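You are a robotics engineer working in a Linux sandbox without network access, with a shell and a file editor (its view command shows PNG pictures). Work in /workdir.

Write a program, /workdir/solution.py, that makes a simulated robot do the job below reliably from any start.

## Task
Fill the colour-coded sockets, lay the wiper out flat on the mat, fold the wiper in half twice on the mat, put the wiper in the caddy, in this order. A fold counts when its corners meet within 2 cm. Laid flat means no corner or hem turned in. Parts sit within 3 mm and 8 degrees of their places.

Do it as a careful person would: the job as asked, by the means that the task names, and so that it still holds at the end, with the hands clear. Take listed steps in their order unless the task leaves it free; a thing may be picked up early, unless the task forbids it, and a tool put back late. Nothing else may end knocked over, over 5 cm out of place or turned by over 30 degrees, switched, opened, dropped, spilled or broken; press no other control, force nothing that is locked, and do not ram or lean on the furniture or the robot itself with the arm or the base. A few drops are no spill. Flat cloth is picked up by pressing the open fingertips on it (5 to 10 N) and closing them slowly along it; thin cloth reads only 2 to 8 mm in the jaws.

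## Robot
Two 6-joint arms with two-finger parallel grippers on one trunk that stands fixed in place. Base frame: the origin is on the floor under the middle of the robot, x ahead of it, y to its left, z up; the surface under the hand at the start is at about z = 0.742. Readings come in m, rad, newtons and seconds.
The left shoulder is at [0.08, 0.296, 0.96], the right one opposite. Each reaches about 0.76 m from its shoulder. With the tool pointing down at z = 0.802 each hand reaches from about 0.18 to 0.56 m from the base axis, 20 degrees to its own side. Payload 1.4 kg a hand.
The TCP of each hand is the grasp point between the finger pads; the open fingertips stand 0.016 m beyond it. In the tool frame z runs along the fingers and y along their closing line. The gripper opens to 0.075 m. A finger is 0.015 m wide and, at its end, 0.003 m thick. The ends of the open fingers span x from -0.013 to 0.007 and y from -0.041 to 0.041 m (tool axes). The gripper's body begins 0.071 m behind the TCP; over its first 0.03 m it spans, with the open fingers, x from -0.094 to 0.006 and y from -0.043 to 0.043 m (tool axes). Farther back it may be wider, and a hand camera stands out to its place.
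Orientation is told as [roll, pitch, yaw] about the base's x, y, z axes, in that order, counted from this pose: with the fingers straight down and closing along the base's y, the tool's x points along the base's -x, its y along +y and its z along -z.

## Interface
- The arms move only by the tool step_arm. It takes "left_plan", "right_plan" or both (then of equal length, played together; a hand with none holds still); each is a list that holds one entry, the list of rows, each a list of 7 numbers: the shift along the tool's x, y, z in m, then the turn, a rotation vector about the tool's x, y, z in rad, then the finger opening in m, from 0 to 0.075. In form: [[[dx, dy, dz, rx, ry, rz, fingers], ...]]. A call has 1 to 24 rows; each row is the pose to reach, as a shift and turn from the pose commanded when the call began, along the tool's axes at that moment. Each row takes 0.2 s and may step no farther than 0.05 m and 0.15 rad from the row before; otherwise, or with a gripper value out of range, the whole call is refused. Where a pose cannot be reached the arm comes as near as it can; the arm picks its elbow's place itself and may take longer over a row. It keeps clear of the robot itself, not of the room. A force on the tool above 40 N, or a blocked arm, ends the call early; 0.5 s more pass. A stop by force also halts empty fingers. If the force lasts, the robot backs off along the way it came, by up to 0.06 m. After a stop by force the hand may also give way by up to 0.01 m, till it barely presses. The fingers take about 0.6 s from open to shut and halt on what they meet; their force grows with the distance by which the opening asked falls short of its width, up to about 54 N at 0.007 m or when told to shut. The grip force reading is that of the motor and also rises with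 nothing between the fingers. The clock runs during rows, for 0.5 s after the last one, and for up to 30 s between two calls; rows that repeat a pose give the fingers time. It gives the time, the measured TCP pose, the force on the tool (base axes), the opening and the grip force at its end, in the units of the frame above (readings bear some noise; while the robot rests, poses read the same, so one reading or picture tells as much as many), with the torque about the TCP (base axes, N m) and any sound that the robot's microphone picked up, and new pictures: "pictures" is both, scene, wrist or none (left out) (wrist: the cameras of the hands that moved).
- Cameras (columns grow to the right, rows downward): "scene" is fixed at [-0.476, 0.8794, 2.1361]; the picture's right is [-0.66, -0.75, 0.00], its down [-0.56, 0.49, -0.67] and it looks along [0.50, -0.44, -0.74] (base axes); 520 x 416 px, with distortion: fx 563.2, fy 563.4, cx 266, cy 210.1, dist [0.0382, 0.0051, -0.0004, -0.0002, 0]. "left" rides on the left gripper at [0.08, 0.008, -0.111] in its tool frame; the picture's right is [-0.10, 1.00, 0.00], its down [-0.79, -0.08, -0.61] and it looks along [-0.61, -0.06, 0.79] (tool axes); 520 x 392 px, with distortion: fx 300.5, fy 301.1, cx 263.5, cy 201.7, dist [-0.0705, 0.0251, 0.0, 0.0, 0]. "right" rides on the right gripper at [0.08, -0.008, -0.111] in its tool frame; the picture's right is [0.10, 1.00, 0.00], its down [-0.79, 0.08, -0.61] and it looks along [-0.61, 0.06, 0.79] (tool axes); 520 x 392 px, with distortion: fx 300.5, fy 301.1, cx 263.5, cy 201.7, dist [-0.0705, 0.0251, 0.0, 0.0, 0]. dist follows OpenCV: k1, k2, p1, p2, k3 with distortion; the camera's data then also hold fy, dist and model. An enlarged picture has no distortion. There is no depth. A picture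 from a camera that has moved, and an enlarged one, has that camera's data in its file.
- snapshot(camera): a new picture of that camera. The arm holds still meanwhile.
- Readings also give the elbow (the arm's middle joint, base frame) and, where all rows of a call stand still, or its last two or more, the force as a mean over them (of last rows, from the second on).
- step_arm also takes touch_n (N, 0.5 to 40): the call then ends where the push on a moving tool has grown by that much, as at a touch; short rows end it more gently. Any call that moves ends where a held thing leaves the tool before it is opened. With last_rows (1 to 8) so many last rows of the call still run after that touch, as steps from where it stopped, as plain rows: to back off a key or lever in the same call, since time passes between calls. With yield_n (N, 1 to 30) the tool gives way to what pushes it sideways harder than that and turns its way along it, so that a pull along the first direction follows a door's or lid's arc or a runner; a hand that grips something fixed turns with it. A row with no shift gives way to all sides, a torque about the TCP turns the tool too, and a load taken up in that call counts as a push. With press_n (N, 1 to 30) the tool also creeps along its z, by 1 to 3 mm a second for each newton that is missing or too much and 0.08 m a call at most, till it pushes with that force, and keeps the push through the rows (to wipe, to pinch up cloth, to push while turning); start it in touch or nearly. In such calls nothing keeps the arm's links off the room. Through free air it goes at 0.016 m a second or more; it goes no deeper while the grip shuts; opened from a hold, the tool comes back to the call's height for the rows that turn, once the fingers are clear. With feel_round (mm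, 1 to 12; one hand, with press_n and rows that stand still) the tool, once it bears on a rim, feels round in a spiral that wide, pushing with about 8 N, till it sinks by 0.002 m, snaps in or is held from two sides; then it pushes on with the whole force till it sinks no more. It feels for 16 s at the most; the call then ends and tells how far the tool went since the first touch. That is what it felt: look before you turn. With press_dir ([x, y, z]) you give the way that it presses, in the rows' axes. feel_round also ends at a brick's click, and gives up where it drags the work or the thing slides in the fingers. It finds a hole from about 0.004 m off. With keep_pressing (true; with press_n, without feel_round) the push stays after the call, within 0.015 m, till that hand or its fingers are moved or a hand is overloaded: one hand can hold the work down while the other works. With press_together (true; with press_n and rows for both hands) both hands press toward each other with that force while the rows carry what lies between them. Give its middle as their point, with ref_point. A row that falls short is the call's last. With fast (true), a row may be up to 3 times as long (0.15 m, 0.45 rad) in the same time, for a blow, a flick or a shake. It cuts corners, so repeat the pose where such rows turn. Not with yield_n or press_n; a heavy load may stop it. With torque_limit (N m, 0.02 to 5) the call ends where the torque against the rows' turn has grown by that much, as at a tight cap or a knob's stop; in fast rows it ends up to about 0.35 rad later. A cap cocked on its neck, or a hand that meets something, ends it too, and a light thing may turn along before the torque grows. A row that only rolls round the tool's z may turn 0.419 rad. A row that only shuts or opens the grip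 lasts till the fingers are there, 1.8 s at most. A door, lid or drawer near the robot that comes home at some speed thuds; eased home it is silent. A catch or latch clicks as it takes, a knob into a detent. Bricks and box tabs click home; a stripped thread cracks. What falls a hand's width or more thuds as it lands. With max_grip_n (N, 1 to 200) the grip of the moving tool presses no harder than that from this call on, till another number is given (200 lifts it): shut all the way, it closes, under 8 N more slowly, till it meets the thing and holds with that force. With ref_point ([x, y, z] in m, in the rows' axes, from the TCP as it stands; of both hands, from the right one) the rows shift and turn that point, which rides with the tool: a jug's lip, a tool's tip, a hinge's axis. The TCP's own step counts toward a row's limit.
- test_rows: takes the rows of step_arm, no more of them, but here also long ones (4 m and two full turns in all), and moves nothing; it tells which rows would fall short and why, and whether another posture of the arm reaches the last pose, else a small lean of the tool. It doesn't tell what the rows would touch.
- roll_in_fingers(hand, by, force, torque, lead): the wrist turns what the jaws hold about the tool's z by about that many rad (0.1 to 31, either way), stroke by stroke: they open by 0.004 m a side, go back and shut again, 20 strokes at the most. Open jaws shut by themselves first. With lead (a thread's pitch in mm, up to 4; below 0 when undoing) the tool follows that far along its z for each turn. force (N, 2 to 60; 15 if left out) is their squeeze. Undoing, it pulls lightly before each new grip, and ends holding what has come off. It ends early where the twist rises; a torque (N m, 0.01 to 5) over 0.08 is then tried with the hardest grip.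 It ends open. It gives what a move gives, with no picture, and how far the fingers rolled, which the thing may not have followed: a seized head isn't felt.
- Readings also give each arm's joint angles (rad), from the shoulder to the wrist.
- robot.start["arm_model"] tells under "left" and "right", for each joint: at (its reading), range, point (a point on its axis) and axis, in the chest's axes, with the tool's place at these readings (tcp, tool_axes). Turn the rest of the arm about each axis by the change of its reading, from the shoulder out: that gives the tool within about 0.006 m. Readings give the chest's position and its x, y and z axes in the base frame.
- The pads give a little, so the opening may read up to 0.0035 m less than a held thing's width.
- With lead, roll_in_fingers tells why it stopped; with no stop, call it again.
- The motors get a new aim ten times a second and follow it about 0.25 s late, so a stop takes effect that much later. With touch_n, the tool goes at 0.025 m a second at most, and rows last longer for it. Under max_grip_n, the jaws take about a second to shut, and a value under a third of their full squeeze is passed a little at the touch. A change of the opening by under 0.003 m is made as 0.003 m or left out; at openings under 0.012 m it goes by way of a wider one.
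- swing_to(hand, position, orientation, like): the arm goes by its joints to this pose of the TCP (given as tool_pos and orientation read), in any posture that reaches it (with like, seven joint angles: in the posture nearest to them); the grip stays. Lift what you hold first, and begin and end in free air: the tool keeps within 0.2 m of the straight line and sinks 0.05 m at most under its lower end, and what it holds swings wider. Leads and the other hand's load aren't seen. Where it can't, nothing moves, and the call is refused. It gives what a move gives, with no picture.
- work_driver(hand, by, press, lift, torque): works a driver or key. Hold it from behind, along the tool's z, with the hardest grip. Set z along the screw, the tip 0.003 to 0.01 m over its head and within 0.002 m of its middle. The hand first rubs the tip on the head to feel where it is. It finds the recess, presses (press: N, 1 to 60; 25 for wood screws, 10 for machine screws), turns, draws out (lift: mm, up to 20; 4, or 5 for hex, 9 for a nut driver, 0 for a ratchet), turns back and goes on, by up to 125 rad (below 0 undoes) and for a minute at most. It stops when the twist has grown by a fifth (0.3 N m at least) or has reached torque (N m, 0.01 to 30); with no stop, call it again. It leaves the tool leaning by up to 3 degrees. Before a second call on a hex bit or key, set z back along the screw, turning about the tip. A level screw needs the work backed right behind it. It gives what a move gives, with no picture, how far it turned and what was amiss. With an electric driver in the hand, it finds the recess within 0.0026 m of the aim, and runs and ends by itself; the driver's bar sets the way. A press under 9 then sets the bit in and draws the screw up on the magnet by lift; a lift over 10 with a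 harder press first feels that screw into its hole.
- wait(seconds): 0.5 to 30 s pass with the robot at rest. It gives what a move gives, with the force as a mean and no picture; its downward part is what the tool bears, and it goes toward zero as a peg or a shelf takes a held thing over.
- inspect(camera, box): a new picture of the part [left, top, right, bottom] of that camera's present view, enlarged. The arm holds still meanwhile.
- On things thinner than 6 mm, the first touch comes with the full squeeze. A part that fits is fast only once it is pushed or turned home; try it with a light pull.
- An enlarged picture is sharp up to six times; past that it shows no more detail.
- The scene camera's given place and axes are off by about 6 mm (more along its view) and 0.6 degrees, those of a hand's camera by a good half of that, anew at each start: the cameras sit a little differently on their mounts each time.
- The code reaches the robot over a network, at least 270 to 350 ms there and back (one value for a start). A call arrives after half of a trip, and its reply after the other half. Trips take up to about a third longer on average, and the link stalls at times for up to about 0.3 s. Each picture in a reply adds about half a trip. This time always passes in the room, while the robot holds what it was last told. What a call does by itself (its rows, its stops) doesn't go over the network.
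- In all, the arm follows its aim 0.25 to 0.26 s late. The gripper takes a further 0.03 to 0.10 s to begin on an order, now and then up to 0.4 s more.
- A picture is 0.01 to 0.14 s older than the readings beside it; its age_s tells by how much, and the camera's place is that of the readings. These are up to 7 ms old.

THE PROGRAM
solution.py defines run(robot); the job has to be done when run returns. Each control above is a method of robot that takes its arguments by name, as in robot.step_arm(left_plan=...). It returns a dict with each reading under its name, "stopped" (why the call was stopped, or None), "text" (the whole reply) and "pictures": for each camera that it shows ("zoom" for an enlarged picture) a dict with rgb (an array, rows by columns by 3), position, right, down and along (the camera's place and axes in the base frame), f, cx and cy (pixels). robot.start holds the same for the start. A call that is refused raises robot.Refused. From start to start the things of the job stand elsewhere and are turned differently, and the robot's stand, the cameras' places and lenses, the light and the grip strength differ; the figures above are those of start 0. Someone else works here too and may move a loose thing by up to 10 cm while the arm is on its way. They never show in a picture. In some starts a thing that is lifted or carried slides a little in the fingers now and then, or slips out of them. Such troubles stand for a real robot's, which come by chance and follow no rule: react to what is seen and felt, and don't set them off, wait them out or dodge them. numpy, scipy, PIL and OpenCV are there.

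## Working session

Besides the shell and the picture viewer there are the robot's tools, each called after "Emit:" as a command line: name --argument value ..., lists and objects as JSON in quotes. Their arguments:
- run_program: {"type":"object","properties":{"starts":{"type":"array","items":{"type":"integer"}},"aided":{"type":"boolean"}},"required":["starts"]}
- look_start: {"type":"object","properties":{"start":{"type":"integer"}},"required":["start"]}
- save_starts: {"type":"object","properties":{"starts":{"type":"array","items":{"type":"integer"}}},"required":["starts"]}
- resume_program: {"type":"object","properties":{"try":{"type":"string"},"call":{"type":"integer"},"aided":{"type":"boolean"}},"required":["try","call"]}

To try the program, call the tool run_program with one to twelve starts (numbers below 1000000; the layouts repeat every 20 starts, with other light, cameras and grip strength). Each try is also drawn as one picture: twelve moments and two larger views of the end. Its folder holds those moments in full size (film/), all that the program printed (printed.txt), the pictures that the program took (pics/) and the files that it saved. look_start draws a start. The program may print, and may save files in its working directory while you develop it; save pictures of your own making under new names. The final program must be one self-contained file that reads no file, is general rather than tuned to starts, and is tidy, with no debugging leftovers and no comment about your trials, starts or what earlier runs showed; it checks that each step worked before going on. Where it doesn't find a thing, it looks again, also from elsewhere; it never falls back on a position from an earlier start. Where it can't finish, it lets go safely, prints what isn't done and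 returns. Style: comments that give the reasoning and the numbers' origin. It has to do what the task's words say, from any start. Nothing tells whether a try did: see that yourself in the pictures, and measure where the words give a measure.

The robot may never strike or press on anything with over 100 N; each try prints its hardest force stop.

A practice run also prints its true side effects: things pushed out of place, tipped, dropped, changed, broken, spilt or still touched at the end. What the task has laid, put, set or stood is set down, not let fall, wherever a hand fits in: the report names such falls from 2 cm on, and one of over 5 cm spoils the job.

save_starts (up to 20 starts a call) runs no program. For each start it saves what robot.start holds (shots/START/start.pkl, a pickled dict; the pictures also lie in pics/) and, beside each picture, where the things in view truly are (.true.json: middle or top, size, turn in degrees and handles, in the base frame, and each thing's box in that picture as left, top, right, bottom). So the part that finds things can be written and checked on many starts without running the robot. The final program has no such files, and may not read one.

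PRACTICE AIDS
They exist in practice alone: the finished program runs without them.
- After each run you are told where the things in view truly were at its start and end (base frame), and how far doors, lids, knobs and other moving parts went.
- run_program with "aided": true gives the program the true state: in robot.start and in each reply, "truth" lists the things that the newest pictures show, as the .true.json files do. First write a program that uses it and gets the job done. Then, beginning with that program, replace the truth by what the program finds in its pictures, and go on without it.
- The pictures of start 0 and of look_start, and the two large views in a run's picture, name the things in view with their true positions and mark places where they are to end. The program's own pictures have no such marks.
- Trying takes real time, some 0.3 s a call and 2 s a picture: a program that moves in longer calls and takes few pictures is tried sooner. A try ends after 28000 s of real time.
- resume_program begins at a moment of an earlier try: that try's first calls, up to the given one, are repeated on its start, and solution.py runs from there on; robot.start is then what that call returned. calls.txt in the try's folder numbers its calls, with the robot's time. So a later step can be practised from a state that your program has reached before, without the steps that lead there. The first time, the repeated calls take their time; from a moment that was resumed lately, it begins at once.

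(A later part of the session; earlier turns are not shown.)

```bash
cd /workdir && cat src/30_mat.py src/50_parts.py
```

```text
# ---------------------------------------------------------------------------------------------
# The mat: its printed grid is the ruler by which both arms are calibrated
# ---------------------------------------------------------------------------------------------

MAT_HALF = np.array([0.235, 0.21])      # 9 by 8 cells and a border of 1 cm
CELL = 0.05
GRID_PHASE = np.array([CELL / 2, 0.0])  # with 9 cells along x, the middle lies between two lines


def mat_colour(rgb, strict=1.15):
    red, green, blue = np.moveaxis(np.asarray(rgb, np.float32), -1, 0)
    return (green > strict * red + 3) & (blue > (0.5 + strict / 2) * red + 3) & (green > 0.8 * blue)


def table_colour(rgb):
    red, green, blue = np.moveaxis(np.asarray(rgb, np.float32), -1, 0)
    return (red > 1.1 * blue) & (green > 1.03 * blue) & (green > 0.7 * red) & (red > 0.95 * green) & (red > 80)


def grid_line_pixels(rgb):
    """Sub-pixel points on the mat's thin bright lines, and the lines' directions there."""
    grey = smooth(rgb[..., :2].mean(-1), 1.2)
    gx, gy = cv2.Sobel(grey, -1, 1, 0) / 8, cv2.Sobel(grey, -1, 0, 1) / 8
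    xx, yy, xy = (cv2.Sobel(grey, -1, *order) / 4 for order in ((2, 0), (0, 2), (1, 1)))
    bend = (xx + yy) / 2 - np.hypot((xx - yy) / 2, xy)          # strongly negative across a bright line
    normal = 0.5 * np.arctan2(2 * xy, xx - yy) + np.pi / 2
    nx, ny = np.cos(normal), np.sin(normal)
    crest = -(gx * nx + gy * ny) / np.minimum(bend, -1e-3)
    good = ~grown(~mat_colour(cv2.medianBlur(rgb, 11)), 1) & (bend < -1.2)
    good &= np.maximum(np.abs(crest * nx), np.abs(crest * ny)) < 0.55
    good[:3] = good[-3:] = good[:, :3] = good[:, -3:] = False
    v, u = np.nonzero(good)
    return np.stack([u + (crest * nx)[good], v + (crest * ny)[good]], 1), np.stack([-ny[good], nx[good]], 1)


def fit_grid(camera, middle):
    """The camera as the grid shows it, given the mat's middle; None if too little grid is seen.

    The grid repeats, so the place returned is the fitting one nearest to the camera's given place.
    """
    pixels, tangents = grid_line_pixels(camera.rgb)
    if len(pixels) < 400:
        return None
    rays = unit(camera.ray(pixels))
    normals = unit(np.cross(rays, camera.ray(pixels + tangents)))
    fixed = (np.abs(normals[:, 0]) < np.abs(normals[:, 1])).astype(int)    # the coordinate a line holds fixed

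    # The turn first: each straight piece spans a plane with the camera that must hold the x or y axis.
    usable = np.abs(normals[:, :2]).min(1) < 0.3
    cells = np.round(pixels).astype(int)
    planes, runs, weights, straight = [], [], [], np.zeros(len(pixels), bool)
    for axis in (0, 1):
        chosen = np.nonzero(usable & (fixed == axis))[0]
        mask = np.zeros(camera.rgb.shape[:2], np.uint8)
        mask[cells[chosen, 1], cells[chosen, 0]] = 1
        pieces = cv2.connectedComponents(mask)[1][cells[chosen, 1], cells[chosen, 0]]
        for piece in np.nonzero(np.bincount(pieces) >= 12)[0]:
            members = chosen[pieces == piece]
            _, spread, vt = np.linalg.svd(rays[members], full_matrices=False)
            if spread[2] / np.sqrt(len(members)) < 0.5 / camera.f:
                planes.append(vt[2])
                runs.append(1 - axis)
                weights.append(min(len(members), 50) / 30)
                straight[members] = True
    if min(runs.count(0), runs.count(1)) < 6:
        return None
    planes, w = np.array(planes), np.zeros(3)
    for scale in (0.05, 0.01):
        w = least_squares(lambda w: (planes @ turn(w).T)[np.arange(len(runs)), runs] * weights, w,
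                          loss="cauchy", f_scale=scale).x

    # Then the height at which the lines fall 5 cm apart, and their phase.
    keep = straight & ((rays @ turn(w).T)[:, 2] < -0.3)
    pixels, tangents, rays, fixed = pixels[keep], tangents[keep], rays[keep], fixed[keep]
    each = np.arange(len(rays))

    def slope(w, rays):
        d = rays @ turn(w).T
        return (d[:, :2] / -d[:, 2:])[each, fixed]

    s = slope(w, rays)
    heights = camera.p[2] - MAT_Z + np.arange(-0.025, 0.025, 0.001)
    waves = np.exp(2j * np.pi * heights[:, None] * s / CELL) / (1 + s * s)
    sums = np.stack([waves[:, fixed == axis].sum(1) for axis in (0, 1)], 1)
    best = np.abs(sums).sum(1).argmax()
    origin = middle + GRID_PHASE
    shift = wrap(origin - np.angle(sums[best]) / (2 * np.pi) * CELL - camera.p[:2], CELL)
    step = np.r_[shift, MAT_Z + heights[best] - camera.p[2], w]

    # Last, all six together, on distances in pixels.
    per_pixel = heights[best] * np.abs(slope(w, camera.ray(pixels + across(tangents))) - s) + 1e-5

    def misfit(step):
        p = camera.p + step[:3]
        return wrap((p[:2] - origin)[fixed] + (p[2] - MAT_Z) * slope(step[3:], rays), CELL) / per_pixel

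    for scale in (2.0, 0.5):
        step = least_squares(misfit, step, loss="cauchy", f_scale=scale, x_scale=0.01).x
    good = np.abs(misfit(step)) < 1
    p = camera.p + step[:3]
    lines = np.round(((p[:2] - origin)[fixed] + (p[2] - MAT_Z) * slope(step[3:], rays)) / CELL)
    counts = [np.unique(lines[good & (fixed == axis)], return_counts=True)[1] for axis in (0, 1)]
    if good.mean() < 0.85 or min((c > 25).sum() for c in counts) < 3:
        return None
    return camera.nudged(step)


def mat_evidence(cameras, middle):
    """By how many whole cells the mat's middle is off, judged from where mat and bare table are seen."""
    points = plane_grid(middle, MAT_HALF + 3 * CELL, 0.005)
    votes = np.zeros(points.shape[:2])
    for camera in cameras:
        rgb = cv2.medianBlur(camera.rgb, 5)
        votes += camera.sample(mat_colour(rgb, 1.3).astype(float) - table_colour(rgb), at(points, MAT_Z))
    shifts = plane_grid((0, 0), 3 * CELL, CELL).reshape(-1, 2)
    scores = [votes[(np.abs(points - middle - shift) < MAT_HALF).all(-1)].sum() for shift in shifts]
    return shifts[np.argmax(scores)]


def find_fingertips(arm, cameras):
    """The directions in which a camera sees its own fingertips, from enlarged pictures over the mat."""
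    # The fingers are grey and stay put.  The mat is teal, and its lines and glare are bright and move.
    greys = [(tints(rgb)[0] > -0.12) & (rgb[..., 1] < 150) for rgb in (smooth(c.rgb, 1) for c in cameras)]
    finger = opened(np.mean(greys, axis=0) > 0.7, 2)
    found = []
    for u, v in np.round(arm.camera_at(np.zeros(3), np.eye(3), cameras[0]).pixel(APEXES)).astype(int):
        # The mount is off by up to 8 mm, which is 40 enlarged pixels.
        left, top = max(u - 55, 0), max(v - 50, 0)
        pieces = ndimage.label(finger[top:v + 70, left:u + 55])[0]
        rows, columns = np.nonzero((pieces > 0) & (pieces == np.bincount(pieces[-1], minlength=2)[1:].argmax() + 1))
        # A tip is about 20 pixels wide, 15 below its end; anything else is a misreading.
        if len(rows) < 200 or rows.min() < 5 or not 12 < (rows == rows.min() + 15).sum() < 30:
            return None
        found.append([left + columns[rows < rows.min() + 5].mean(), top + rows.min() - 0.5])
    return cameras[0].ray(found) @ cameras[0].R


def park(rig, *arms):
    """Takes hands up and out to their own sides, where they hide nothing and are in nobody's way."""
    rig.fly({arm: (np.array([0.27, 0.42 * arm.side, 0.93]), tool(0), None) for arm in arms})


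def calibrate(rig):
    """Finds the mat and, from pictures of its grid, the errors of both arms and their cameras."""
    park(rig, *rig.arms)
    scene = Camera(rig.robot.snapshot(camera="scene")["pictures"]["scene"])
    points = plane_grid((0.45, 0.0), (0.4, 0.6), 0.01)
    seen = opened(scene.sample(mat_colour(cv2.medianBlur(scene.rgb, 5), 1.3), at(points, MAT_Z)) > 0.5, 2)
    # If the scene camera can't see it, the first views are aimed at the table ahead.
    middle = np.percentile(points[seen], [3, 97], axis=0).mean(0) if seen.sum() > 200 else np.array([0.45, 0.0])

    # Ahead, to the arm's side, height, yaw toward the other side, tilt and roll: views that turn
    # each wrist joint both ways.  The later ones stand in for views that show too little grid.
    views = [(-0.17, 0.04, 0.94, 0.3, 0.0, 0.0), (-0.03, 0.10, 0.88, 0.7, 0.45, 0.0),
             (-0.08, 0.06, 0.87, 1.45, 0.15, 0.15), (-0.16, -0.02, 0.87, 1.0, -0.1, -0.2),
             (-0.17, 0.12, 0.86, -0.2, 0.15, 0.15), (-0.11, 0.08, 0.87, 0.6, 0.0, 0.0),
             (-0.14, 0.0, 0.92, 0.8, 0.1, 0.0), (-0.2, 0.1, 0.9, 0.3, 0.2, -0.1), (-0.1, 0.14, 0.9, 1.1, 0.2, 0.0)]
    for arm in (rig.right, rig.left):
        cameras, tips = [], []
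        between_tips = arm.camera_at(np.zeros(3), np.eye(3)).pixel(APEXES).mean(0)
        for ahead, aside, z, yaw, tilt, roll in views:
            p = at(middle + [ahead, aside * arm.side], z)
            R = tool(-yaw * arm.side, tilt, roll * arm.side)
            for _ in range(8):          # a view that is out of reach is taken from nearer by
                if arm.ease(p, R) < 0.05:
                    p[:2] -= 0.015 * heading(arm.outward(p))
            p[0] = max(p[0], 0.27)      # keeps the camera off the robot's own deck
            if arm.ease(p, R) < 0.02:
                continue
            rig.fly({arm: (p, R, OPEN)}, hold=1)
            camera = rig.look(arm)
            seen = fit_grid(camera, middle)
            if seen is None:
                continue
            if not cameras:
                # The first view settles which cell is which.  For the first arm it also places the
                # mat, and with that the frame in which everything else is measured.
                if rig.mat is None:
                    middle = middle - (seen.p - camera.p)[:2]
                    seen = seen.placed(at(camera.p, seen.p[2]), seen.R)
                    middle = rig.mat = middle + mat_evidence([seen], middle)
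                else:
                    seen = seen.placed(seen.p - at(mat_evidence([seen], middle), 0), seen.R)
            cameras.append(seen)
            arm.learn(seen)
            if len(cameras) >= 3:
                tips.append(rig.look(arm, np.r_[between_tips - [108, 81], between_tips + [108, 81]]))
            if len(cameras) >= 6:
                arm.apex_rays = find_fingertips(arm, tips)
                if arm.apex_rays is not None:
                    break
        if len(cameras) < 4 or np.any(np.abs(mat_evidence(cameras, middle)) > CELL / 2):
            raise Unfinished(f"the {arm.name} camera can't make out the mat's grid")
        arm.refit()
        park(rig, arm)


# ---------------------------------------------------------------------------------------------
# The parts and the caddy, and how they are found
# ---------------------------------------------------------------------------------------------

class Part:
    """A round part.  Its pose is its foot's middle and the direction from there to its top."""

    def __init__(self, name, colour, rings, paint, crisp):
        self.name, self.colour = name, colour
        self.rings = np.array(rings) / 1000     # (height, radius) from the foot up
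        self.paint = paint                      # between rings: 1 the code's colour, 0 another, 2 either
        self.crisp = crisp                      # the rings that show as sharp edges
        self.radius, self.height = self.rings[0, 1], self.rings[-1, 0]
        painted = [self.rings[i:i + 2, 0] for i, kind in enumerate(paint) if kind == 1]
        self.middle = (np.min(painted) + np.max(painted)) / 2
        self.foot = self.axis = None
        self.seated = False

    def circles(self, camera, foot, axis, angles):
        """Points on all rings, at angles counted from the side that faces the camera."""
        side = unit(np.cross(axis, camera.p - foot))
        spokes = np.cos(angles)[..., None] * np.cross(side, axis) + np.sin(angles)[..., None] * side
        return foot + self.rings[:, :1, None] * axis + self.rings[:, 1:, None] * spokes

    def wire(self, camera, foot, axis):
        """Its outline and the near halves of its rings, as fit_edges takes them."""
        away = np.linalg.norm(np.cross(axis, camera.p - foot))
        rim = np.arccos(np.minimum(self.rings[:, 1:] / away, 0.9))       # where the view grazes each ring
        arcs = [self.circles(camera, foot, axis, rim * np.linspace(-0.9, 0.9, 17) + d)[self.crisp] for d in (0, 0.01)]
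        sides = self.circles(camera, foot, axis, rim * [-1, 1])
        edges = [[points.reshape(-1, 3) for points in arcs]]
        for i, length in enumerate(np.diff(self.rings[:, 0])):
            shares = np.linspace(0, 1, int(length / 0.002) + 2)[1:-1, None, None]
            edges.append([(sides[i] + (shares + d) * (sides[i + 1] - sides[i])).reshape(-1, 3) for d in (0, 0.01)])
        return tuple(np.concatenate(points) for points in zip(*edges))

    def sunk(self):
        """What shows of it when it stands in its socket."""
        other = copy.copy(self)
        other.rings = np.maximum(self.rings, [STRIP_Z - TRAY_Z, 0])
        return other

    def overlap(self, camera, foot, axis):
        """How well (0 to 1) a pose explains where a picture shows this part's colour.

        Also gives the share of the part that is in view, and the shift (pixels) that would help.
        """
        if not hasattr(camera, "colours"):
            camera.colours = colour_masks(camera.rgb)
        rings = camera.pixel(self.circles(camera, foot, axis, np.linspace(0, 2 * np.pi, 12, endpoint=False)))
        margin = 0.3 * np.ptp(rings[0], axis=0).max()
        low = np.clip(rings.min((0, 1)) - margin, 0, camera.clear.shape[::-1]).astype(int)
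        high = np.clip(rings.max((0, 1)) + margin, 0, camera.clear.shape[::-1]).astype(int)
        if not camera.inside(rings).any():
            return 0.0, 0.0, np.zeros(2)
        drawn = np.zeros((high - low)[::-1], np.uint8)
        for i in range(len(self.paint))[::1 if (camera.p - foot) @ axis > self.middle else -1]:    # far ones first
            hull = cv2.convexHull(np.round((rings[i:i + 2].reshape(-1, 2) - low) * 16).astype(np.int32))
            cv2.fillConvexPoly(drawn, hull, self.paint[i], shift=4)
        window = np.s_[low[1]:high[1], low[0]:high[0]]
        counts = camera.clear[window] & (drawn != 2)
        expected, seen = counts & (drawn == 1), counts & camera.colours[self.colour][window]
        in_view = sample(camera.clear, rings).mean() ** 2
        if not expected.any() or not seen.any():
            return 0.0, in_view, np.zeros(2)
        shift = (np.argwhere(seen).mean(0) - np.argwhere(expected).mean(0))[::-1]
        return (expected & seen).sum() / (expected | seen).sum(), in_view, shift

    def pose_at(self, xy, floor, direction=None):
        """Standing at xy, or lying with its coloured middle there and its top toward a direction."""
        if direction is None:
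            return at(xy, floor), UP
        axis = at(heading(direction), 0)
        return at(xy, floor + self.radius) - self.middle * axis, axis

    def centred(self, camera, foot, axis, limit):
        """Slides a pose level, by `limit` at most, onto the colour in a picture: (match, in view, foot)."""
        middle = start = foot + self.middle * axis
        for rounds in range(3):
            match, in_view, shift = self.overlap(camera, middle - self.middle * axis, axis)
            if match < 0.05 or rounds == 2:
                return match, in_view, middle - self.middle * axis
            step = at(camera.on_plane(camera.pixel(middle) + shift, start[2]) - start[:2], 0)
            middle = start + step * min(1, limit / (np.linalg.norm(step) + 1e-9))

    def refined(self, camera, foot, axis, limit=0.006):
        """A nearly known pose on a level floor, fitted to one picture: (score, foot, axis)."""
        foot = self.centred(camera, foot, axis, limit)[2]
        middle = self.middle * axis

        def pose(x):
            turned = turn([0, 0, x[2]])
            return foot + [x[0], x[1], 0] + middle - turned @ middle, turned @ axis

        x, share = fit_edges(camera, lambda x: self.wire(camera, *pose(x)), [0, 0, 0], [0.003, 0.003, 0.2],
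                             [0.004, 0.002, 0.001])
        return (self.overlap(camera, *pose(x))[0] + share) / 2, *pose(x)

    def locate(self, cameras, floor_at):
        """The pose, standing or lying, that agrees best with all the pictures; two Nones if none does.

        From one place a standing part can look like a lying one; from two it can't.
        """
        matches = []
        for camera in cameras:
            self.overlap(camera, camera.p + camera.R[:, 2], UP)
            mask = opened(camera.colours[self.colour] & camera.clear, 1)
            _, _, stats, middles = cv2.connectedComponentsWithStats(mask.astype(np.uint8))
            for area, pixel in zip(stats[1:, cv2.CC_STAT_AREA], middles[1:]):
                distance = dist(at(camera.on_plane(pixel, TABLE_Z), TABLE_Z), camera.p)
                # The colour shows over 1.5 to 30 square cm, whichever way a part faces.
                if distance > 0.6 or not 1.5e-4 < area * (distance / camera.f) ** 2 < 30e-4:
                    continue
                for floor in {floor_at(camera.on_plane(pixel, TABLE_Z + z)) for z in (0.01, 0.025, 0.04)}:
                    for direction in (None, *np.arange(0, 2 * np.pi, np.pi / 8)):
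                        xy = camera.on_plane(pixel, floor + (self.middle if direction is None else self.radius))
                        foot, axis = self.pose_at(xy, floor, direction)
                        match, in_view, foot = self.centred(camera, foot, axis, 0.02)
                        if match > 0.35 and in_view > 0.5 and floor_at(foot + self.middle * axis) == floor:
                            # Views agree to 5 mm.  A pose that few of them show starts with a doubt.
                            votes = [self.centred(other, foot, axis, 0.005)[:2] for other in cameras] + [(0.3, 0.4)]
                            votes, weights = np.transpose(votes)
                            matches.append((votes @ weights / weights.sum() + 0.1 * axis[2], camera, foot, axis))
        # The colour alone doesn't tell top from foot; the edges of the whole shape do.
        fits = []
        for agreement, camera, foot, axis in sorted(matches, key=lambda match: -match[0])[:6]:
            score, foot, axis = self.refined(camera, foot, axis)
            fits.append((agreement + score, foot, axis))
        score, foot, axis = max(fits, key=lambda fit: fit[0], default=(0, None, None))
        return (foot, axis) if score > 0.95 else (None, None)       # true matches reach 1.2 to 1.8


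def kit():
    """The five parts, measured in close pictures (mm)."""
    gauge = [(0, 9.9), (44, 9.9), (45, 5.5), (65, 5.5)], (1, 1, 0), [0, 1, 3]
    return [Part("wax stick", "blue", [(0, 11.4), (34.7, 11.4), (61, 11.4)], (0, 1), [0, 1, 2]),
            Part("red gauge", "red", *gauge), Part("green gauge", "green", *gauge),
            Part("tip brush", "brown", [(0, 11), (48.5, 11), (49.5, 8), (71, 9.7)], (1, 1, 2), [0, 1]),
            Part("oil dropper", "yellow", [(0, 13.5), (24, 13.5), (44, 13.5), (52, 13.5), (63, 6.5), (84, 2.7)],
                 (1, 2, 1, 1, 0), [0, 4])]


STRIP_Z = TABLE_Z + 0.024       # the top of the socket strip and of the tray's rim
TRAY_Z = TABLE_Z + 0.004        # the floor of the tray and of the sockets
PITCH = 0.04
LABEL_HALF = np.array([0.005, 0.013])
LABEL_AHEAD = -0.024            # from its socket, along the caddy
CADDY_BOX = np.array([[-0.033, -0.108], [0.297, 0.108]])    # from the middle socket: along, across
TRAY_BOX = np.array([[0.031, -0.1], [0.289, 0.1]])


def find_labels(camera):
    """The colour labels in a picture, as (colour, place, direction of the long side)."""
    points = plane_grid(camera.on_plane(camera.pixel(camera.p + camera.R[:, 2]), STRIP_Z), 0.3, 0.001)
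    pixels = camera.pixel(at(points, STRIP_Z)).astype(np.float32)
    a, b = tints(cv2.remap(camera.rgb, pixels, None, cv2.INTER_LINEAR))
    seen = cv2.remap(camera.clear.astype(np.uint8), pixels, None, cv2.INTER_NEAREST) > 0
    pieces = ndimage.label(opened((np.hypot(a, b) > 0.2) & seen, 1))[0]
    labels = []
    for number, window in enumerate(ndimage.find_objects(pieces), 1):
        piece = pieces[window] == number
        if 170 < piece.sum() < 400:         # 26 by 10 mm, give or take the blur
            spots = points[window][piece]
            spread, axes = np.linalg.eigh(np.cov(spots.T))
            if np.all(np.abs(np.sqrt(3 * spread) - LABEL_HALF) < 0.0017) and piece.sum() > 1e7 * np.sqrt(spread.prod()):
                u, v = np.median(a[window][piece]), np.median(b[window][piece])
                colour = "blue" if v < -0.15 else "green" if u < 0 else "red" if u > v else \
                    "yellow" if v > 0.58 else "brown"
                labels.append((colour, spots.mean(0), axes[:, 1]))
    return labels


class Caddy:
    """The caddy's pose, given by its middle socket and the direction from there into the tray."""

    def __init__(self):
        self.origin, self.yaw = None, 0.0
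        self.slots = None       # for each colour, how many pitches its socket lies to the left of the middle

    def place(self, local, pose=None):
        x, y, yaw = (*self.origin, self.yaw) if pose is None else pose
        local = np.asarray(local, float)
        return [x, y] + local[..., :1] * heading(yaw) + local[..., 1:] * across(heading(yaw))

    def local(self, xy):
        return (np.asarray(xy)[..., :2] - self.origin) @ np.c_[heading(self.yaw), across(heading(self.yaw))]

    def socket(self, part):
        return self.place([0, self.slots[part.colour] * PITCH])

    def within(self, box, xy, margin=0.0):
        local = self.local(xy)
        return ((local > box[0] - margin) & (local < box[1] + margin)).all(-1)

    def read_code(self, cameras):
        """Finds the row of five labels, and which colour is where; says whether it could."""
        labels = [label for camera in cameras for label in find_labels(camera)]
        for _, middle, along in labels:
            along = along * np.sign(along[1])       # the caddy's front faces the robot
            row = {}
            for colour, place, _ in labels:
                slot = round((place - middle) @ along / PITCH)
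                if abs(slot) <= 2 and dist(place, middle + slot * PITCH * along) < 0.008:
                    row[colour] = slot
            if sorted(row.values()) == [-2, -1, 0, 1, 2]:
                self.slots = row
                return any([self.sight(camera) for camera in cameras])
        return False

    def sight(self, camera):
        """Takes the pose from a picture that shows two labels or more; says whether it did."""
        labels = find_labels(camera)
        poses = []
        for colour, place, along in labels:
            for other, there, _ in labels:
                gap = (self.slots[other] - self.slots[colour]) * PITCH
                if gap > 0 and abs(dist(place, there) - gap) < 0.004 and abs(unit(there - place) @ along) > 0.97:
                    yaw = angle_of(there - place) - np.pi / 2
                    poses.append((gap, *self.place([-LABEL_AHEAD, -self.slots[colour] * PITCH], (*place, yaw)), yaw))
        if not poses:
            return False
        *origin, self.yaw = max(poses)[1:]
        self.origin = np.array(origin)
        return True

    def wire(self, pose):
        """The outlines of the labels, as fit_edges takes them."""
        corners = LABEL_HALF * [[-1, -1], [-1, 1], [1, 1], [1, -1], [-1, -1]]
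        ring = np.concatenate([np.linspace(a, b, count)[1:-1]
                               for a, b, count in zip(corners, corners[1:], (12, 7, 12, 7))])
        onward = ring + 0.001 * (np.abs(ring) < LABEL_HALF - 1e-6)
        middles = np.array([[[LABEL_AHEAD, slot * PITCH]] for slot in self.slots.values()])
        return tuple(at(self.place((middles + points).reshape(-1, 2), pose), STRIP_Z) for points in (ring, onward))
```

```bash
cd /workdir && cat src/55_kitting.py dev.py p4.py
```

```text
# ---------------------------------------------------------------------------------------------
# Step 1: the parts go into their sockets, by the left hand
# ---------------------------------------------------------------------------------------------

GRIP_HEIGHT = 0.029     # fingertips above a part's foot: 9 mm are left over the strip when it is home
GRIP_AHEAD = 0.004      # the pads' middle lies this far ahead of the fingertips' line
ABOVE_PARTS = 0.85      # fingertips at this height clear the tallest part, even in its socket
DECK = 0.165, 0.865     # the front and the top of the robot's own deck, which a camera can't see through


def finger_room(tips, yaw, opening, thing, tilt=0.0):
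    """How far the fingers stay from an upright thing given as (xy, radius, height of its top)."""
    xy, radius, top = thing
    up = top - tips[2]
    if up < -0.008:
        return 1.0
    up = max(up, 0)
    ahead, aside = (xy - tips[:2]) @ heading(yaw), abs((xy - tips[:2]) @ across(heading(yaw)))
    # A finger is a wedge: going up, it gains 0.7 mm in breadth and 0.32 mm in thickness per mm.
    return np.hypot(max(-0.008 - up * np.tan(tilt) - ahead, ahead - 0.013 - 0.7 * up, 0),
                    max(opening / 2 - aside, aside - opening / 2 - 0.003 - 0.32 * up, 0)) - radius


class Kitting:
    def __init__(self, rig):
        self.rig, self.arm = rig, rig.left
        self.parts, self.caddy = kit(), Caddy()
        self.held = None        # the part in the fingers,
        self.in_hand = None     # and its foot and axis in their frame

    def floor_at(self, xy):
        if self.caddy.within(CADDY_BOX, xy):
            return TRAY_Z if self.caddy.within(TRAY_BOX, xy) else STRIP_Z
        return MAT_Z if (np.abs(xy[:2] - self.rig.mat) < MAT_HALF).all() else TABLE_Z

    def things(self, but=None):
        """The parts as upright things to keep clear of; a lying one counts as three."""
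        things = []
        for part in self.parts:
            if part is not but and part.foot is not None:
                if part.axis[2] > 0.7:
                    things.append((part.foot[:2], part.radius, part.foot[2] + part.height))
                else:
                    things += [((part.foot + share * part.height * part.axis)[:2], part.radius,
                                part.foot[2] + part.radius) for share in (0.15, 0.5, 0.85)]
        return things

    def survey(self):
        """Finds the caddy and all the parts; if some are missing, it looks from more places."""
        arm, caddy, cameras = self.arm, self.caddy, []
        rounds = [[(0.2, 0.3, 0.95, 0), (0.31, 0.37, 0.95, 0), (0.39, 0.3, 0.94, 0)],
                  [(0.3, 0.15, 0.95, -0.9), (0.22, 0.2, 0.94, -1.5), (0.24, 0.46, 0.94, 1.1), (0.37, 0.45, 0.94, 0.6)],
                  [(0.42, 0.1, 0.93, -0.4), (0.3, -0.03, 0.94, -0.9), (0.22, 0.4, 0.9, -1.2), (0.46, 0.36, 0.9, 0)]]
        for views in rounds:
            for x, y, z, yaw in views:
                p = np.array([x, y, z])
                self.rig.fly({arm: (p, tool(yaw, arm.least_tilt([p], yaw)), OPEN)}, hold=1)
                cameras.append(self.rig.look(arm))
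            if not (any([caddy.sight(camera) for camera in cameras]) if caddy.slots else caddy.read_code(cameras)):
                continue
            for part in self.parts:
                part.seated = self.in_socket(part, cameras)
                home = at(caddy.socket(part), TRAY_Z), UP
                part.foot, part.axis = home if part.seated else part.locate(cameras, self.floor_at)
            if all(part.foot is not None for part in self.parts):
                return
        if caddy.slots is None:
            raise Unfinished("the caddy's sockets are nowhere to be seen")

    def in_socket(self, part, cameras):
        """Whether pictures show a part standing sunk in its socket."""
        foot, votes = at(self.caddy.socket(part), TRAY_Z), []
        for camera in cameras:
            # Standing on the strip instead, it would show 2 cm higher and longer.
            match, in_view, _ = part.sunk().centred(camera, foot, UP, 0.005)
            other = part.centred(camera, foot + (STRIP_Z - TRAY_Z) * UP, UP, 0.005)[0]
            votes.append(in_view * np.array([1, match, other]))
        seen, match, other = np.sum(votes, axis=0)
        return match > 0.45 * max(seen, 0.5) and match > other

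    def close_up(self, point, half=110):
        """An enlarged picture round a point."""
        half = np.array([half, 0.75 * half])
        middle = np.clip(self.arm.camera_at(*self.arm.pose).pixel(point), half, self.arm.lens.clear.shape[::-1] - half)
        return self.rig.look(self.arm, np.r_[middle - half, middle + half])

    def hover(self, part, tips, opening, yaws):
        """Goes above a part, turned for an easy grip with a free view, and finds it anew from there."""
        arm, others, options = self.arm, self.things(part), []
        above = at(tips, ABOVE_PARTS)
        for yaw in yaws:
            tilt = arm.least_tilt([tips, above], yaw)
            eye = arm.camera_at(above, tool(yaw, tilt)).p
            past_deck = np.interp(DECK[1], [TABLE_Z, eye[2]], [tips[0] - part.radius, eye[0]]) - DECK[0]
            room = min([finger_room(tips, yaw, opening, thing, tilt) for thing in others] + [0.012])
            if tilt < 0.46:     # with more, the camera comes down among the parts
                options.append((100 * room + 60 * min(past_deck, 0) - 2 * tilt - 0.1 * abs(yaw - 0.3), yaw, tilt))
        for _, yaw, tilt in sorted(options, reverse=True):
            R = tool(yaw, tilt)
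            if self.rig.allows(arm, [(above, R), (tips - [0.01, 0, 0], R)]):
                self.rig.fly({arm: (above, R, opening)}, hold=1)
                self.find_again(part)
                return yaw, R
        raise Unfinished(f"the {part.name} is out of reach")

    def find_again(self, part):
        score, foot, axis = part.refined(self.close_up(part.foot + part.middle * part.axis), part.foot, part.axis, 0.015)
        self.note = round(score, 2)
        if score < 0.45:
            raise Unfinished(f"the {part.name} is no longer where it was")
        part.foot, part.axis = foot, axis

    def take(self, part, tips, R):
        """Goes straight down round a part and grips it.  The arm's lag, read part way, is made up for."""
        arm = self.arm
        self.rig.fly({arm: (tips + 0.035 * UP, R, None)}, pace=0.025)
        self.rig.fly({arm: (tips + at(tips[:2] - arm.pose[0][:2], -0.001), R, None)}, pace=0.015)
        self.rig.grip({arm: 0.0})
        if not -0.005 < arm.width - 2 * part.radius < 0.002:        # the pads give by up to 3.5 mm
            raise Unfinished(f"the fingers didn't close on the {part.name}")
        p, R = arm.pose
        # The fingers have pushed it to the middle between them and squared it to their pads.
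        self.held, self.in_hand = part, (R.T @ (part.foot - p) * [1, 0, 1], unit(R.T @ part.axis * [1, 0, 1]))

    def holding(self, foot, yaw):
        """The hand's pose that holds the part upright with its foot at a place."""
        in_hand, axis = self.in_hand
        R = tool(yaw, np.arctan2(axis[0], -axis[2]))
        return foot - R @ in_hand, R, 0.0

    def held_pose(self):
        p, R = self.arm.pose
        return p + R @ self.in_hand[0], R @ self.in_hand[1]

    def check_hold(self, stopped):
        part = self.held
        if self.arm.width < part.radius:
            self.held = None
            raise Unfinished(f"the {part.name} slipped from the fingers")
        if stopped:
            raise Unfinished(f"a move with the {part.name} was cut short: {stopped}")

    def carry(self, goal):
        """Takes the hand to a pose, with the held part no higher than the things on the way call for."""
        part, start = self.held, self.arm.pose
        count = int(max(dist(start[0][:2], goal[0][:2]) / 0.012, np.linalg.norm(rotvec(start[1].T @ goal[1])) / 0.1))
        poses = [between(start, goal, share) for share in np.linspace(0, 1, count + 2)]
        for p, R in poses:
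            ends = p + (self.in_hand[0] + [[0], [0.5 * part.height], [part.height]] * self.in_hand[1]) @ R.T
            lowest = ends[:, 2].min() - part.radius * np.hypot(*(R @ self.in_hand[1])[:2])
            floor = STRIP_Z if self.caddy.within(CADDY_BOX, ends, 0.035).any() else MAT_Z
            tops = [top for xy, radius, top in self.things(part)
                    if dist(ends[:, :2], xy).min() < radius + part.radius + 0.012]
            p[2] += max([floor] + tops) + 0.012 - lowest
            yaw = angle_of(R[:2, 1]) - np.pi / 2
            while any(finger_room(p, yaw, 2 * part.radius, thing) < 0.007 for thing in self.things(part)):
                p[2] += 0.005
        heights = ndimage.maximum_filter1d([p[2] for p, _ in poses], 3)
        corners = [start] + [(at(p, z), R) for (p, R), z in zip(poses, heights)] + [goal]
        path = [(*between(a, b, share), 0.0) for a, b in zip(corners, corners[1:])
                for share in np.linspace(0, 1, int(dist(a[0], b[0]) / 0.018) + 2)[1:]]
        self.check_hold(self.rig.follow({self.arm: path}))

    def set_down(self, goal):
        """Carries the held part to where the hand at this pose rests it on its floor, and lets go."""
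        arm, part = self.arm, self.held
        p, R = goal[:2]
        self.carry((p + 0.012 * UP, R))
        self.check_hold(self.rig.move({arm: (p - 0.003 * UP, R, 0.0)}, pace=0.006))
        foot, axis = self.held_pose()
        part.foot, part.axis = foot, UP if axis[2] > 0.7 else unit(at(axis, 0))
        self.let_go(0.016)

    def let_go(self, spare):
        arm = self.arm
        self.rig.grip({arm: 2 * self.held.radius + spare})
        self.held = None
        self.rise()

    def rise(self):
        """Straight up until the fingers are clear of everything."""
        p, R = self.arm.pose
        if p[2] < ABOVE_PARTS - 0.005:
            self.rig.fly({self.arm: (at(p, ABOVE_PARTS), R, None)}, pace=0.02)

    def sight_socket(self, on_rim=False):
        """Measures, in one picture, the caddy and how the part now sits in the fingers."""
        part, caddy = self.held, self.caddy
        camera = self.close_up(at(caddy.socket(part), STRIP_Z + 0.005), 130)

        def labels():
            return fit_edges(camera, caddy.wire, [*caddy.origin, caddy.yaw], [0.004, 0.004, 0.02], [0.004, 0.002, 0.001])

        caddy.sight(camera)
        x, share = labels()
        if share < 0.7 and caddy.sight(self.rig.look(self.arm)):
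            x, share = labels()
        if share < 0.7:
            raise Unfinished("the caddy is no longer where it was")
        caddy.origin, caddy.yaw = x[:2], x[2]

        (p, R), (foot, axis) = self.arm.pose, self.held_pose()

        def pose(x):    # slid along itself, swung about the closing line, and shifted across the pads
            swung = turn(R[:, 1] * x[1]) @ axis
            return foot + 0.036 * (axis - swung) + x[0] * swung + x[2] * R[:, 1] + x[3] * np.cross(R[:, 1], axis), swung

        def fit(slide, swing, spread):
            return fit_edges(camera, lambda x: part.wire(camera, *pose(x)), [slide, swing, 0, 0], spread,
                             [0.003, 0.0015, 0.001])

        # One picture hardly tells a slide from a shift.  On the rim the foot's height is known, though;
        # in the air, the part is taken not to have slid as long as that fits.
        slide = STRIP_Z - foot[2] if on_rim else 0.0
        y, share = fit(slide, 0, [0.0002, 0.01, 0.0007, 0.002])
        if share < 0.7:
            for guess in ([0, 0], [-0.005, 0], [-0.01, 0], [-0.015, 0], [0, 0.15], [0, -0.15], [-0.005, 0.15], [-0.005, -0.15]):
                other, better = fit(*guess, [0.003, 0.05, 0.0007, 0.001])
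                if better > share + 0.1:
                    y, share = other, better
        if share < 0.4:
            raise Unfinished(f"the {part.name} has shifted too far in the fingers")
        foot, axis = pose(y)
        self.in_hand = R.T @ (foot - p), R.T @ axis
        self.note = round(share, 2), (y * [1000, 57, 1000, 1000]).round(1).tolist()

    def insert(self, part):
        """Puts the held part into its socket, which has only 0.8 mm to spare on each side."""
        arm, caddy = self.arm, self.caddy
        # Turned by 0.6 rad toward the empty side, the fingers pass in front of the neighbour.
        options = []
        for yaw in caddy.yaw + np.array([0.6, 0.3, 0, -0.3, -0.6]):
            p, R, _ = self.holding(at(caddy.socket(part), TRAY_Z), yaw)
            room = min([finger_room(p, yaw, 2 * part.radius + 0.007, thing) for thing in self.things(part)] + [0.005])
            options.append((room + 0.1 * min(arm.ease(at(p, ABOVE_PARTS), R), 0.05) + 1e-5 * yaw, yaw))
        yaw = max(options)[1]
        self.carry(self.holding(at(caddy.socket(part), STRIP_Z + 0.014), yaw)[:2])
        self.sight_socket()
        lag, aim = np.zeros(2), np.zeros(2)

        def miss():
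            return caddy.socket(part) + aim - self.held_pose()[0][:2]

        def go(height, correct=True):
            """Friction leaves the hand a millimetre or two off; each step makes up for the last."""
            lag[:] += miss() * correct
            goal = self.holding(at(caddy.socket(part) + aim + lag, STRIP_Z + height), yaw)
            self.check_hold(self.rig.move({arm: goal}, pace=0.005))
            return STRIP_Z - self.held_pose()[0][2]

        go(0.009, correct=dist(miss(), 0) < 0.003)
        for attempt in range(7):
            go(0.005)
            self.sight_socket()
            for height in (0.0035, 0.0025, 0.002, 0.002):
                if dist(miss(), 0) > 0.0004:
                    go(height)
            m = miss()
            depth = go(-0.008)
            self.trace.append((self.note, (m * 1000).round(1).tolist(), (miss() * 1000).round(1).tolist(), round(depth * 1000, 1)))
            if depth > 0.004:
                go(TRAY_Z - STRIP_Z - 0.003, correct=False)
                part.foot, part.axis = at(caddy.socket(part), TRAY_Z), UP
                self.let_go(0.007)
                part.seated = self.in_socket(part, [self.rig.look(arm)])
                return
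            self.sight_socket(on_rim=True)
            go(0.012, correct=False)
            # If measuring twice hasn't helped, the aim goes round the measured place.
            aim[:] = 0.001 * heading(2.4 * attempt) * (attempt > 0)
            go(0.009)
        raise Unfinished(f"the {part.name} won't go into its socket")

    def pick(self, part):
        """Takes a standing part from above."""
        height = part.foot[2] + GRIP_HEIGHT
        yaw, R = self.hover(part, at(part.foot, height), 2 * part.radius + 0.02, np.arange(-1.8, 1.9, 0.2))
        self.take(part, at(part.foot[:2] - GRIP_AHEAD * heading(yaw), height), R)

    def free_spot(self):
        """A place on the mat, in easy reach and away from the parts."""
        spots = [np.array([x, self.rig.mat[1] + y]) for x in self.rig.mat[0] - np.array([0.1, 0.15]) for y in (0.1, 0.03)]
        return max(spots, key=lambda spot: min([dist(spot, xy) for xy, _, _ in self.things(self.held)] + [0.13]))

    def stand_up(self, part):
        """Stands a fallen part on its foot.  That takes room, so it is first laid out on the mat."""
        arm, opening = self.arm, 2 * part.radius + 0.016

        def tips(height):
            return part.foot + 0.031 * part.axis + (height - part.radius) * UP

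        def nearest(yaw):
            return yaw + wrap(angle_of(part.axis) - yaw, np.pi)

        along = wrap(angle_of(part.axis) + np.array([0, np.pi]))
        yaw, R = self.hover(part, tips(0.004), opening, along)
        self.take(part, tips(0.004), turn((nearest(yaw) - yaw) * UP) @ R)
        # Facing across its arm, the hand can lean far forward and far back.
        spot, (_, R) = self.free_spot(), arm.pose
        sideways = arm.outward(spot) + np.pi / 2
        facing = sideways if part.axis[:2] @ heading(yaw) < 0 else sideways - np.pi
        self.carry((at(arm.pose[0], arm.pose[0][2] + 0.012), R))
        halfway = turn(wrap(arm.outward(spot) - yaw) * UP) @ R
        self.carry((at(spot, MAT_Z + 0.02), halfway))
        self.set_down((at(spot, MAT_Z + 0.004), turn(wrap(facing - yaw) * UP) @ R))

        # Gripped with the fingers leaning 45 degrees toward its foot, it is upright when they lean as far back.
        self.rig.fly({arm: (at(spot, ABOVE_PARTS), tool(arm.outward(spot)), opening)})
        self.rig.fly({arm: (at(spot, ABOVE_PARTS), tool(sideways), opening)}, hold=1)
        part.foot[2] = MAT_Z + part.radius
        self.find_again(part)
        yaw = nearest(sideways)
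        self.rig.fly({arm: (tips(0.06), tool(yaw, 0.78), opening)})
        self.take(part, tips(0.008), tool(yaw, 0.78))
        upright = self.holding(at(spot, MAT_Z), yaw)
        for goal in ((tips(0.055), arm.pose[1], 0.0), (upright[0] + 0.02 * UP, *upright[1:])):
            self.check_hold(self.rig.move({arm: goal}, pace=0.015))
        self.set_down(upright)
        part.foot[2] = MAT_Z
        self.rig.fly({arm: (at(spot, ABOVE_PARTS), tool(yaw), None)})

    def recover(self):
        """After a mishap: stands or lays what is still held on the mat, and gets the hand clear."""
        arm = self.arm
        if self.held and arm.width > self.held.radius:
            p, R = arm.pose
            foot, axis = self.held_pose()
            lowest = foot[2] - self.held.radius * np.hypot(*axis[:2])
            self.set_down((at(self.free_spot(), MAT_Z + p[2] - lowest), R))
        self.held = None
        if arm.width > 0.003:
            self.rig.grip({arm: min(arm.width + 0.007, OPEN)})
        self.rise()
        self.rig.robot.wait(seconds=2)      # a fallen part has to come to rest

    def run(self):
        self.trace = []
        self.survey()
        trouble = None
        for _ in range(16):
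            left = [part for part in self.parts if not part.seated]
            if not left:
                return
            # Along the row, so that each part has a neighbour on one side only.
            part = min(left, key=lambda part: (part.foot is None, self.caddy.slots[part.colour]))
            try:
                if part.foot is None:
                    raise Unfinished(f"the {part.name} is nowhere to be seen")
                if part.axis[2] < 0.7:
                    self.stand_up(part)
                self.pick(part)
                self.insert(part)
                if not part.seated:
                    raise Unfinished(f"the {part.name} doesn't show in its socket")
            except Unfinished as mishap:
                trouble = mishap
                print(f"trying again: {mishap}")
                self.recover()
                self.survey()
        raise Unfinished(str(trouble))


# ======================= DEV =======================
import pickle, time as _time, traceback, glob, os
np.set_printoptions(linewidth=200, suppress=True, precision=4)
class Tap:
    def __init__(s, robot): s._r=robot; s.start=robot.start; s.Refused=robot.Refused; s.log=[('start',{},robot.start)]; s.truth={}; s._t(robot.start); s.base=0
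    def _t(s,o):
        for t in o.get('truth',[]) or []: s.truth[t['name']+('_top' if 'top' in t else '')]=t
    def __getattr__(s,n):
        def f(**k):
            o=getattr(s._r,n)(**k); s.log.append((n,k,o)); s._t(o); return o
        return f
def _key(o): return np.r_[o['time_s']*0.01,o['left_joint angles'],o['right_joint angles']]
def checkpoint(rig,tag):
    r=rig.robot; o=r.wait(seconds=0.5); rig.robot=None
    n=r.base+len(r.log)-1
    blob=pickle.dumps((rig,r.start,r.truth,n,tag)); rig.robot=r
    f='/workdir/tmp/states/%d_%d'%(_time.time()*1000,os.getpid())
    open(f+'.pkl','wb').write(blob); np.save(f+'.npy',_key(o)); print('CP',tag,n,'t',round(o['time_s']))
def _rebind():
    import sys,types
    m=sys.modules.get(Rig.__module__)
    if m is None or getattr(m,'Rig',None) is not Rig:
        m=types.ModuleType(Rig.__module__); m.__dict__.update(globals()); sys.modules[Rig.__module__]=m
def begin(tap):
    _rebind()
    if tap.start['time_s']<0.01:
        rig=Rig(tap); rig.tag='start'; return rig
    k=_key(tap.start); fs=sorted(glob.glob('/workdir/tmp/states/*.npy'))[::-1]
    d=[np.abs(np.load(f)-k).max() for f in fs]; f=fs[int(np.argmin(d))]
    rig,start,truth,n,tag=pickle.load(open(f[:-4]+'.pkl','rb')); now=tap.start
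    tap.start=start; tap.truth={**truth,**tap.truth}; tap.base=n; rig.robot=tap; rig.tag=tag
    for a in rig.arms: a.read(now)
    if min(d)>0.002: print('STATE MISMATCH',min(d))
    return rig
def variant():
    n=int(open('/workdir/tmp/variant').read()); open('/workdir/tmp/variant','w').write(str(n+1)); print('variant',n); return n
def offset(rig): return rig.mat-np.array(rig.robot.truth['mat_top']['top'][:2])
def peek(rig,c=None,half=0.3):
    c=at(rig.mat+[-0.05,0],0.75) if c is None else c; p=rig.scene; u,v=p.pixel(c); w=p.f*half/((c-p.p)@p.R[:,2])
    rig.robot.inspect(camera='scene',box=[int(max(u-w,0)),int(max(v-0.8*w,0)),int(min(u+w,520)),int(min(v+0.8*w,416))])
    t=rig.robot.truth.get('wiper')
    if t: return np.array(t['own_corners'])[:,:2]+offset(rig)
def tell(rig,tag,c=None,half=0.3):
    W=peek(rig,c,half); t=rig.robot.truth['wiper']; z=np.array(t['own_corners'])[:,2]-MAT_Z
    print(tag,np.round(np.c_[W,z]*1000).astype(int).tolist(),'top',round((t['top_z']-MAT_Z)*1000),t['lies_open'],'sides',np.round(dist(W,np.roll(W,1,0))*1000).astype(int),'gaps',[round(a.width*1000,1) for a in rig.arms])
    return W
_CAMS=[]; _look=Rig.look
def _spy(rig,arm,box=None):
    c=_look(rig,arm,box); r=rig.robot
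    _CAMS.append(dict(cam=dict(c.__dict__),arm=arm.name,pose=arm.pose,width=arm.width,mount=arm.mount(),mat=rig.mat,truth=dict(r.truth),n=r.base+len(r.log)-1,note=getattr(rig,'note',''),zoom=box is not None)); return c
Rig.look=_spy
def run(robot):
    tap=Tap(robot)
    try: experiment(tap)
    except Exception: traceback.print_exc(limit=-3)
    finally: pickle.dump([(n,k,{a:b for a,b in o.items() if a!='pictures'}) for n,k,o in tap.log],open('log.pkl','wb')); pickle.dump(_CAMS,open('cams.pkl','wb'))
def experiment(tap):
    rig=begin(tap); l=rig.left
    if rig.tag=='start': calibrate(rig); checkpoint(rig,'cal')
    K=rig.kit=Kitting(rig); ins=K.insert
    def insert(p):
        n=K.note; K.trace=[]
        try: ins(p)
        finally: print(p.name[:3],n,len(K.trace),K.trace if len(K.trace)>1 or VERBOSE else '',p.seated,end='\n' if len(K.trace)>1 or VERBOSE else '; ')
    K.insert=insert
    try: K.run()
    finally: del K.insert
    park(rig,l); checkpoint(rig,'parts')
VERBOSE=1
```

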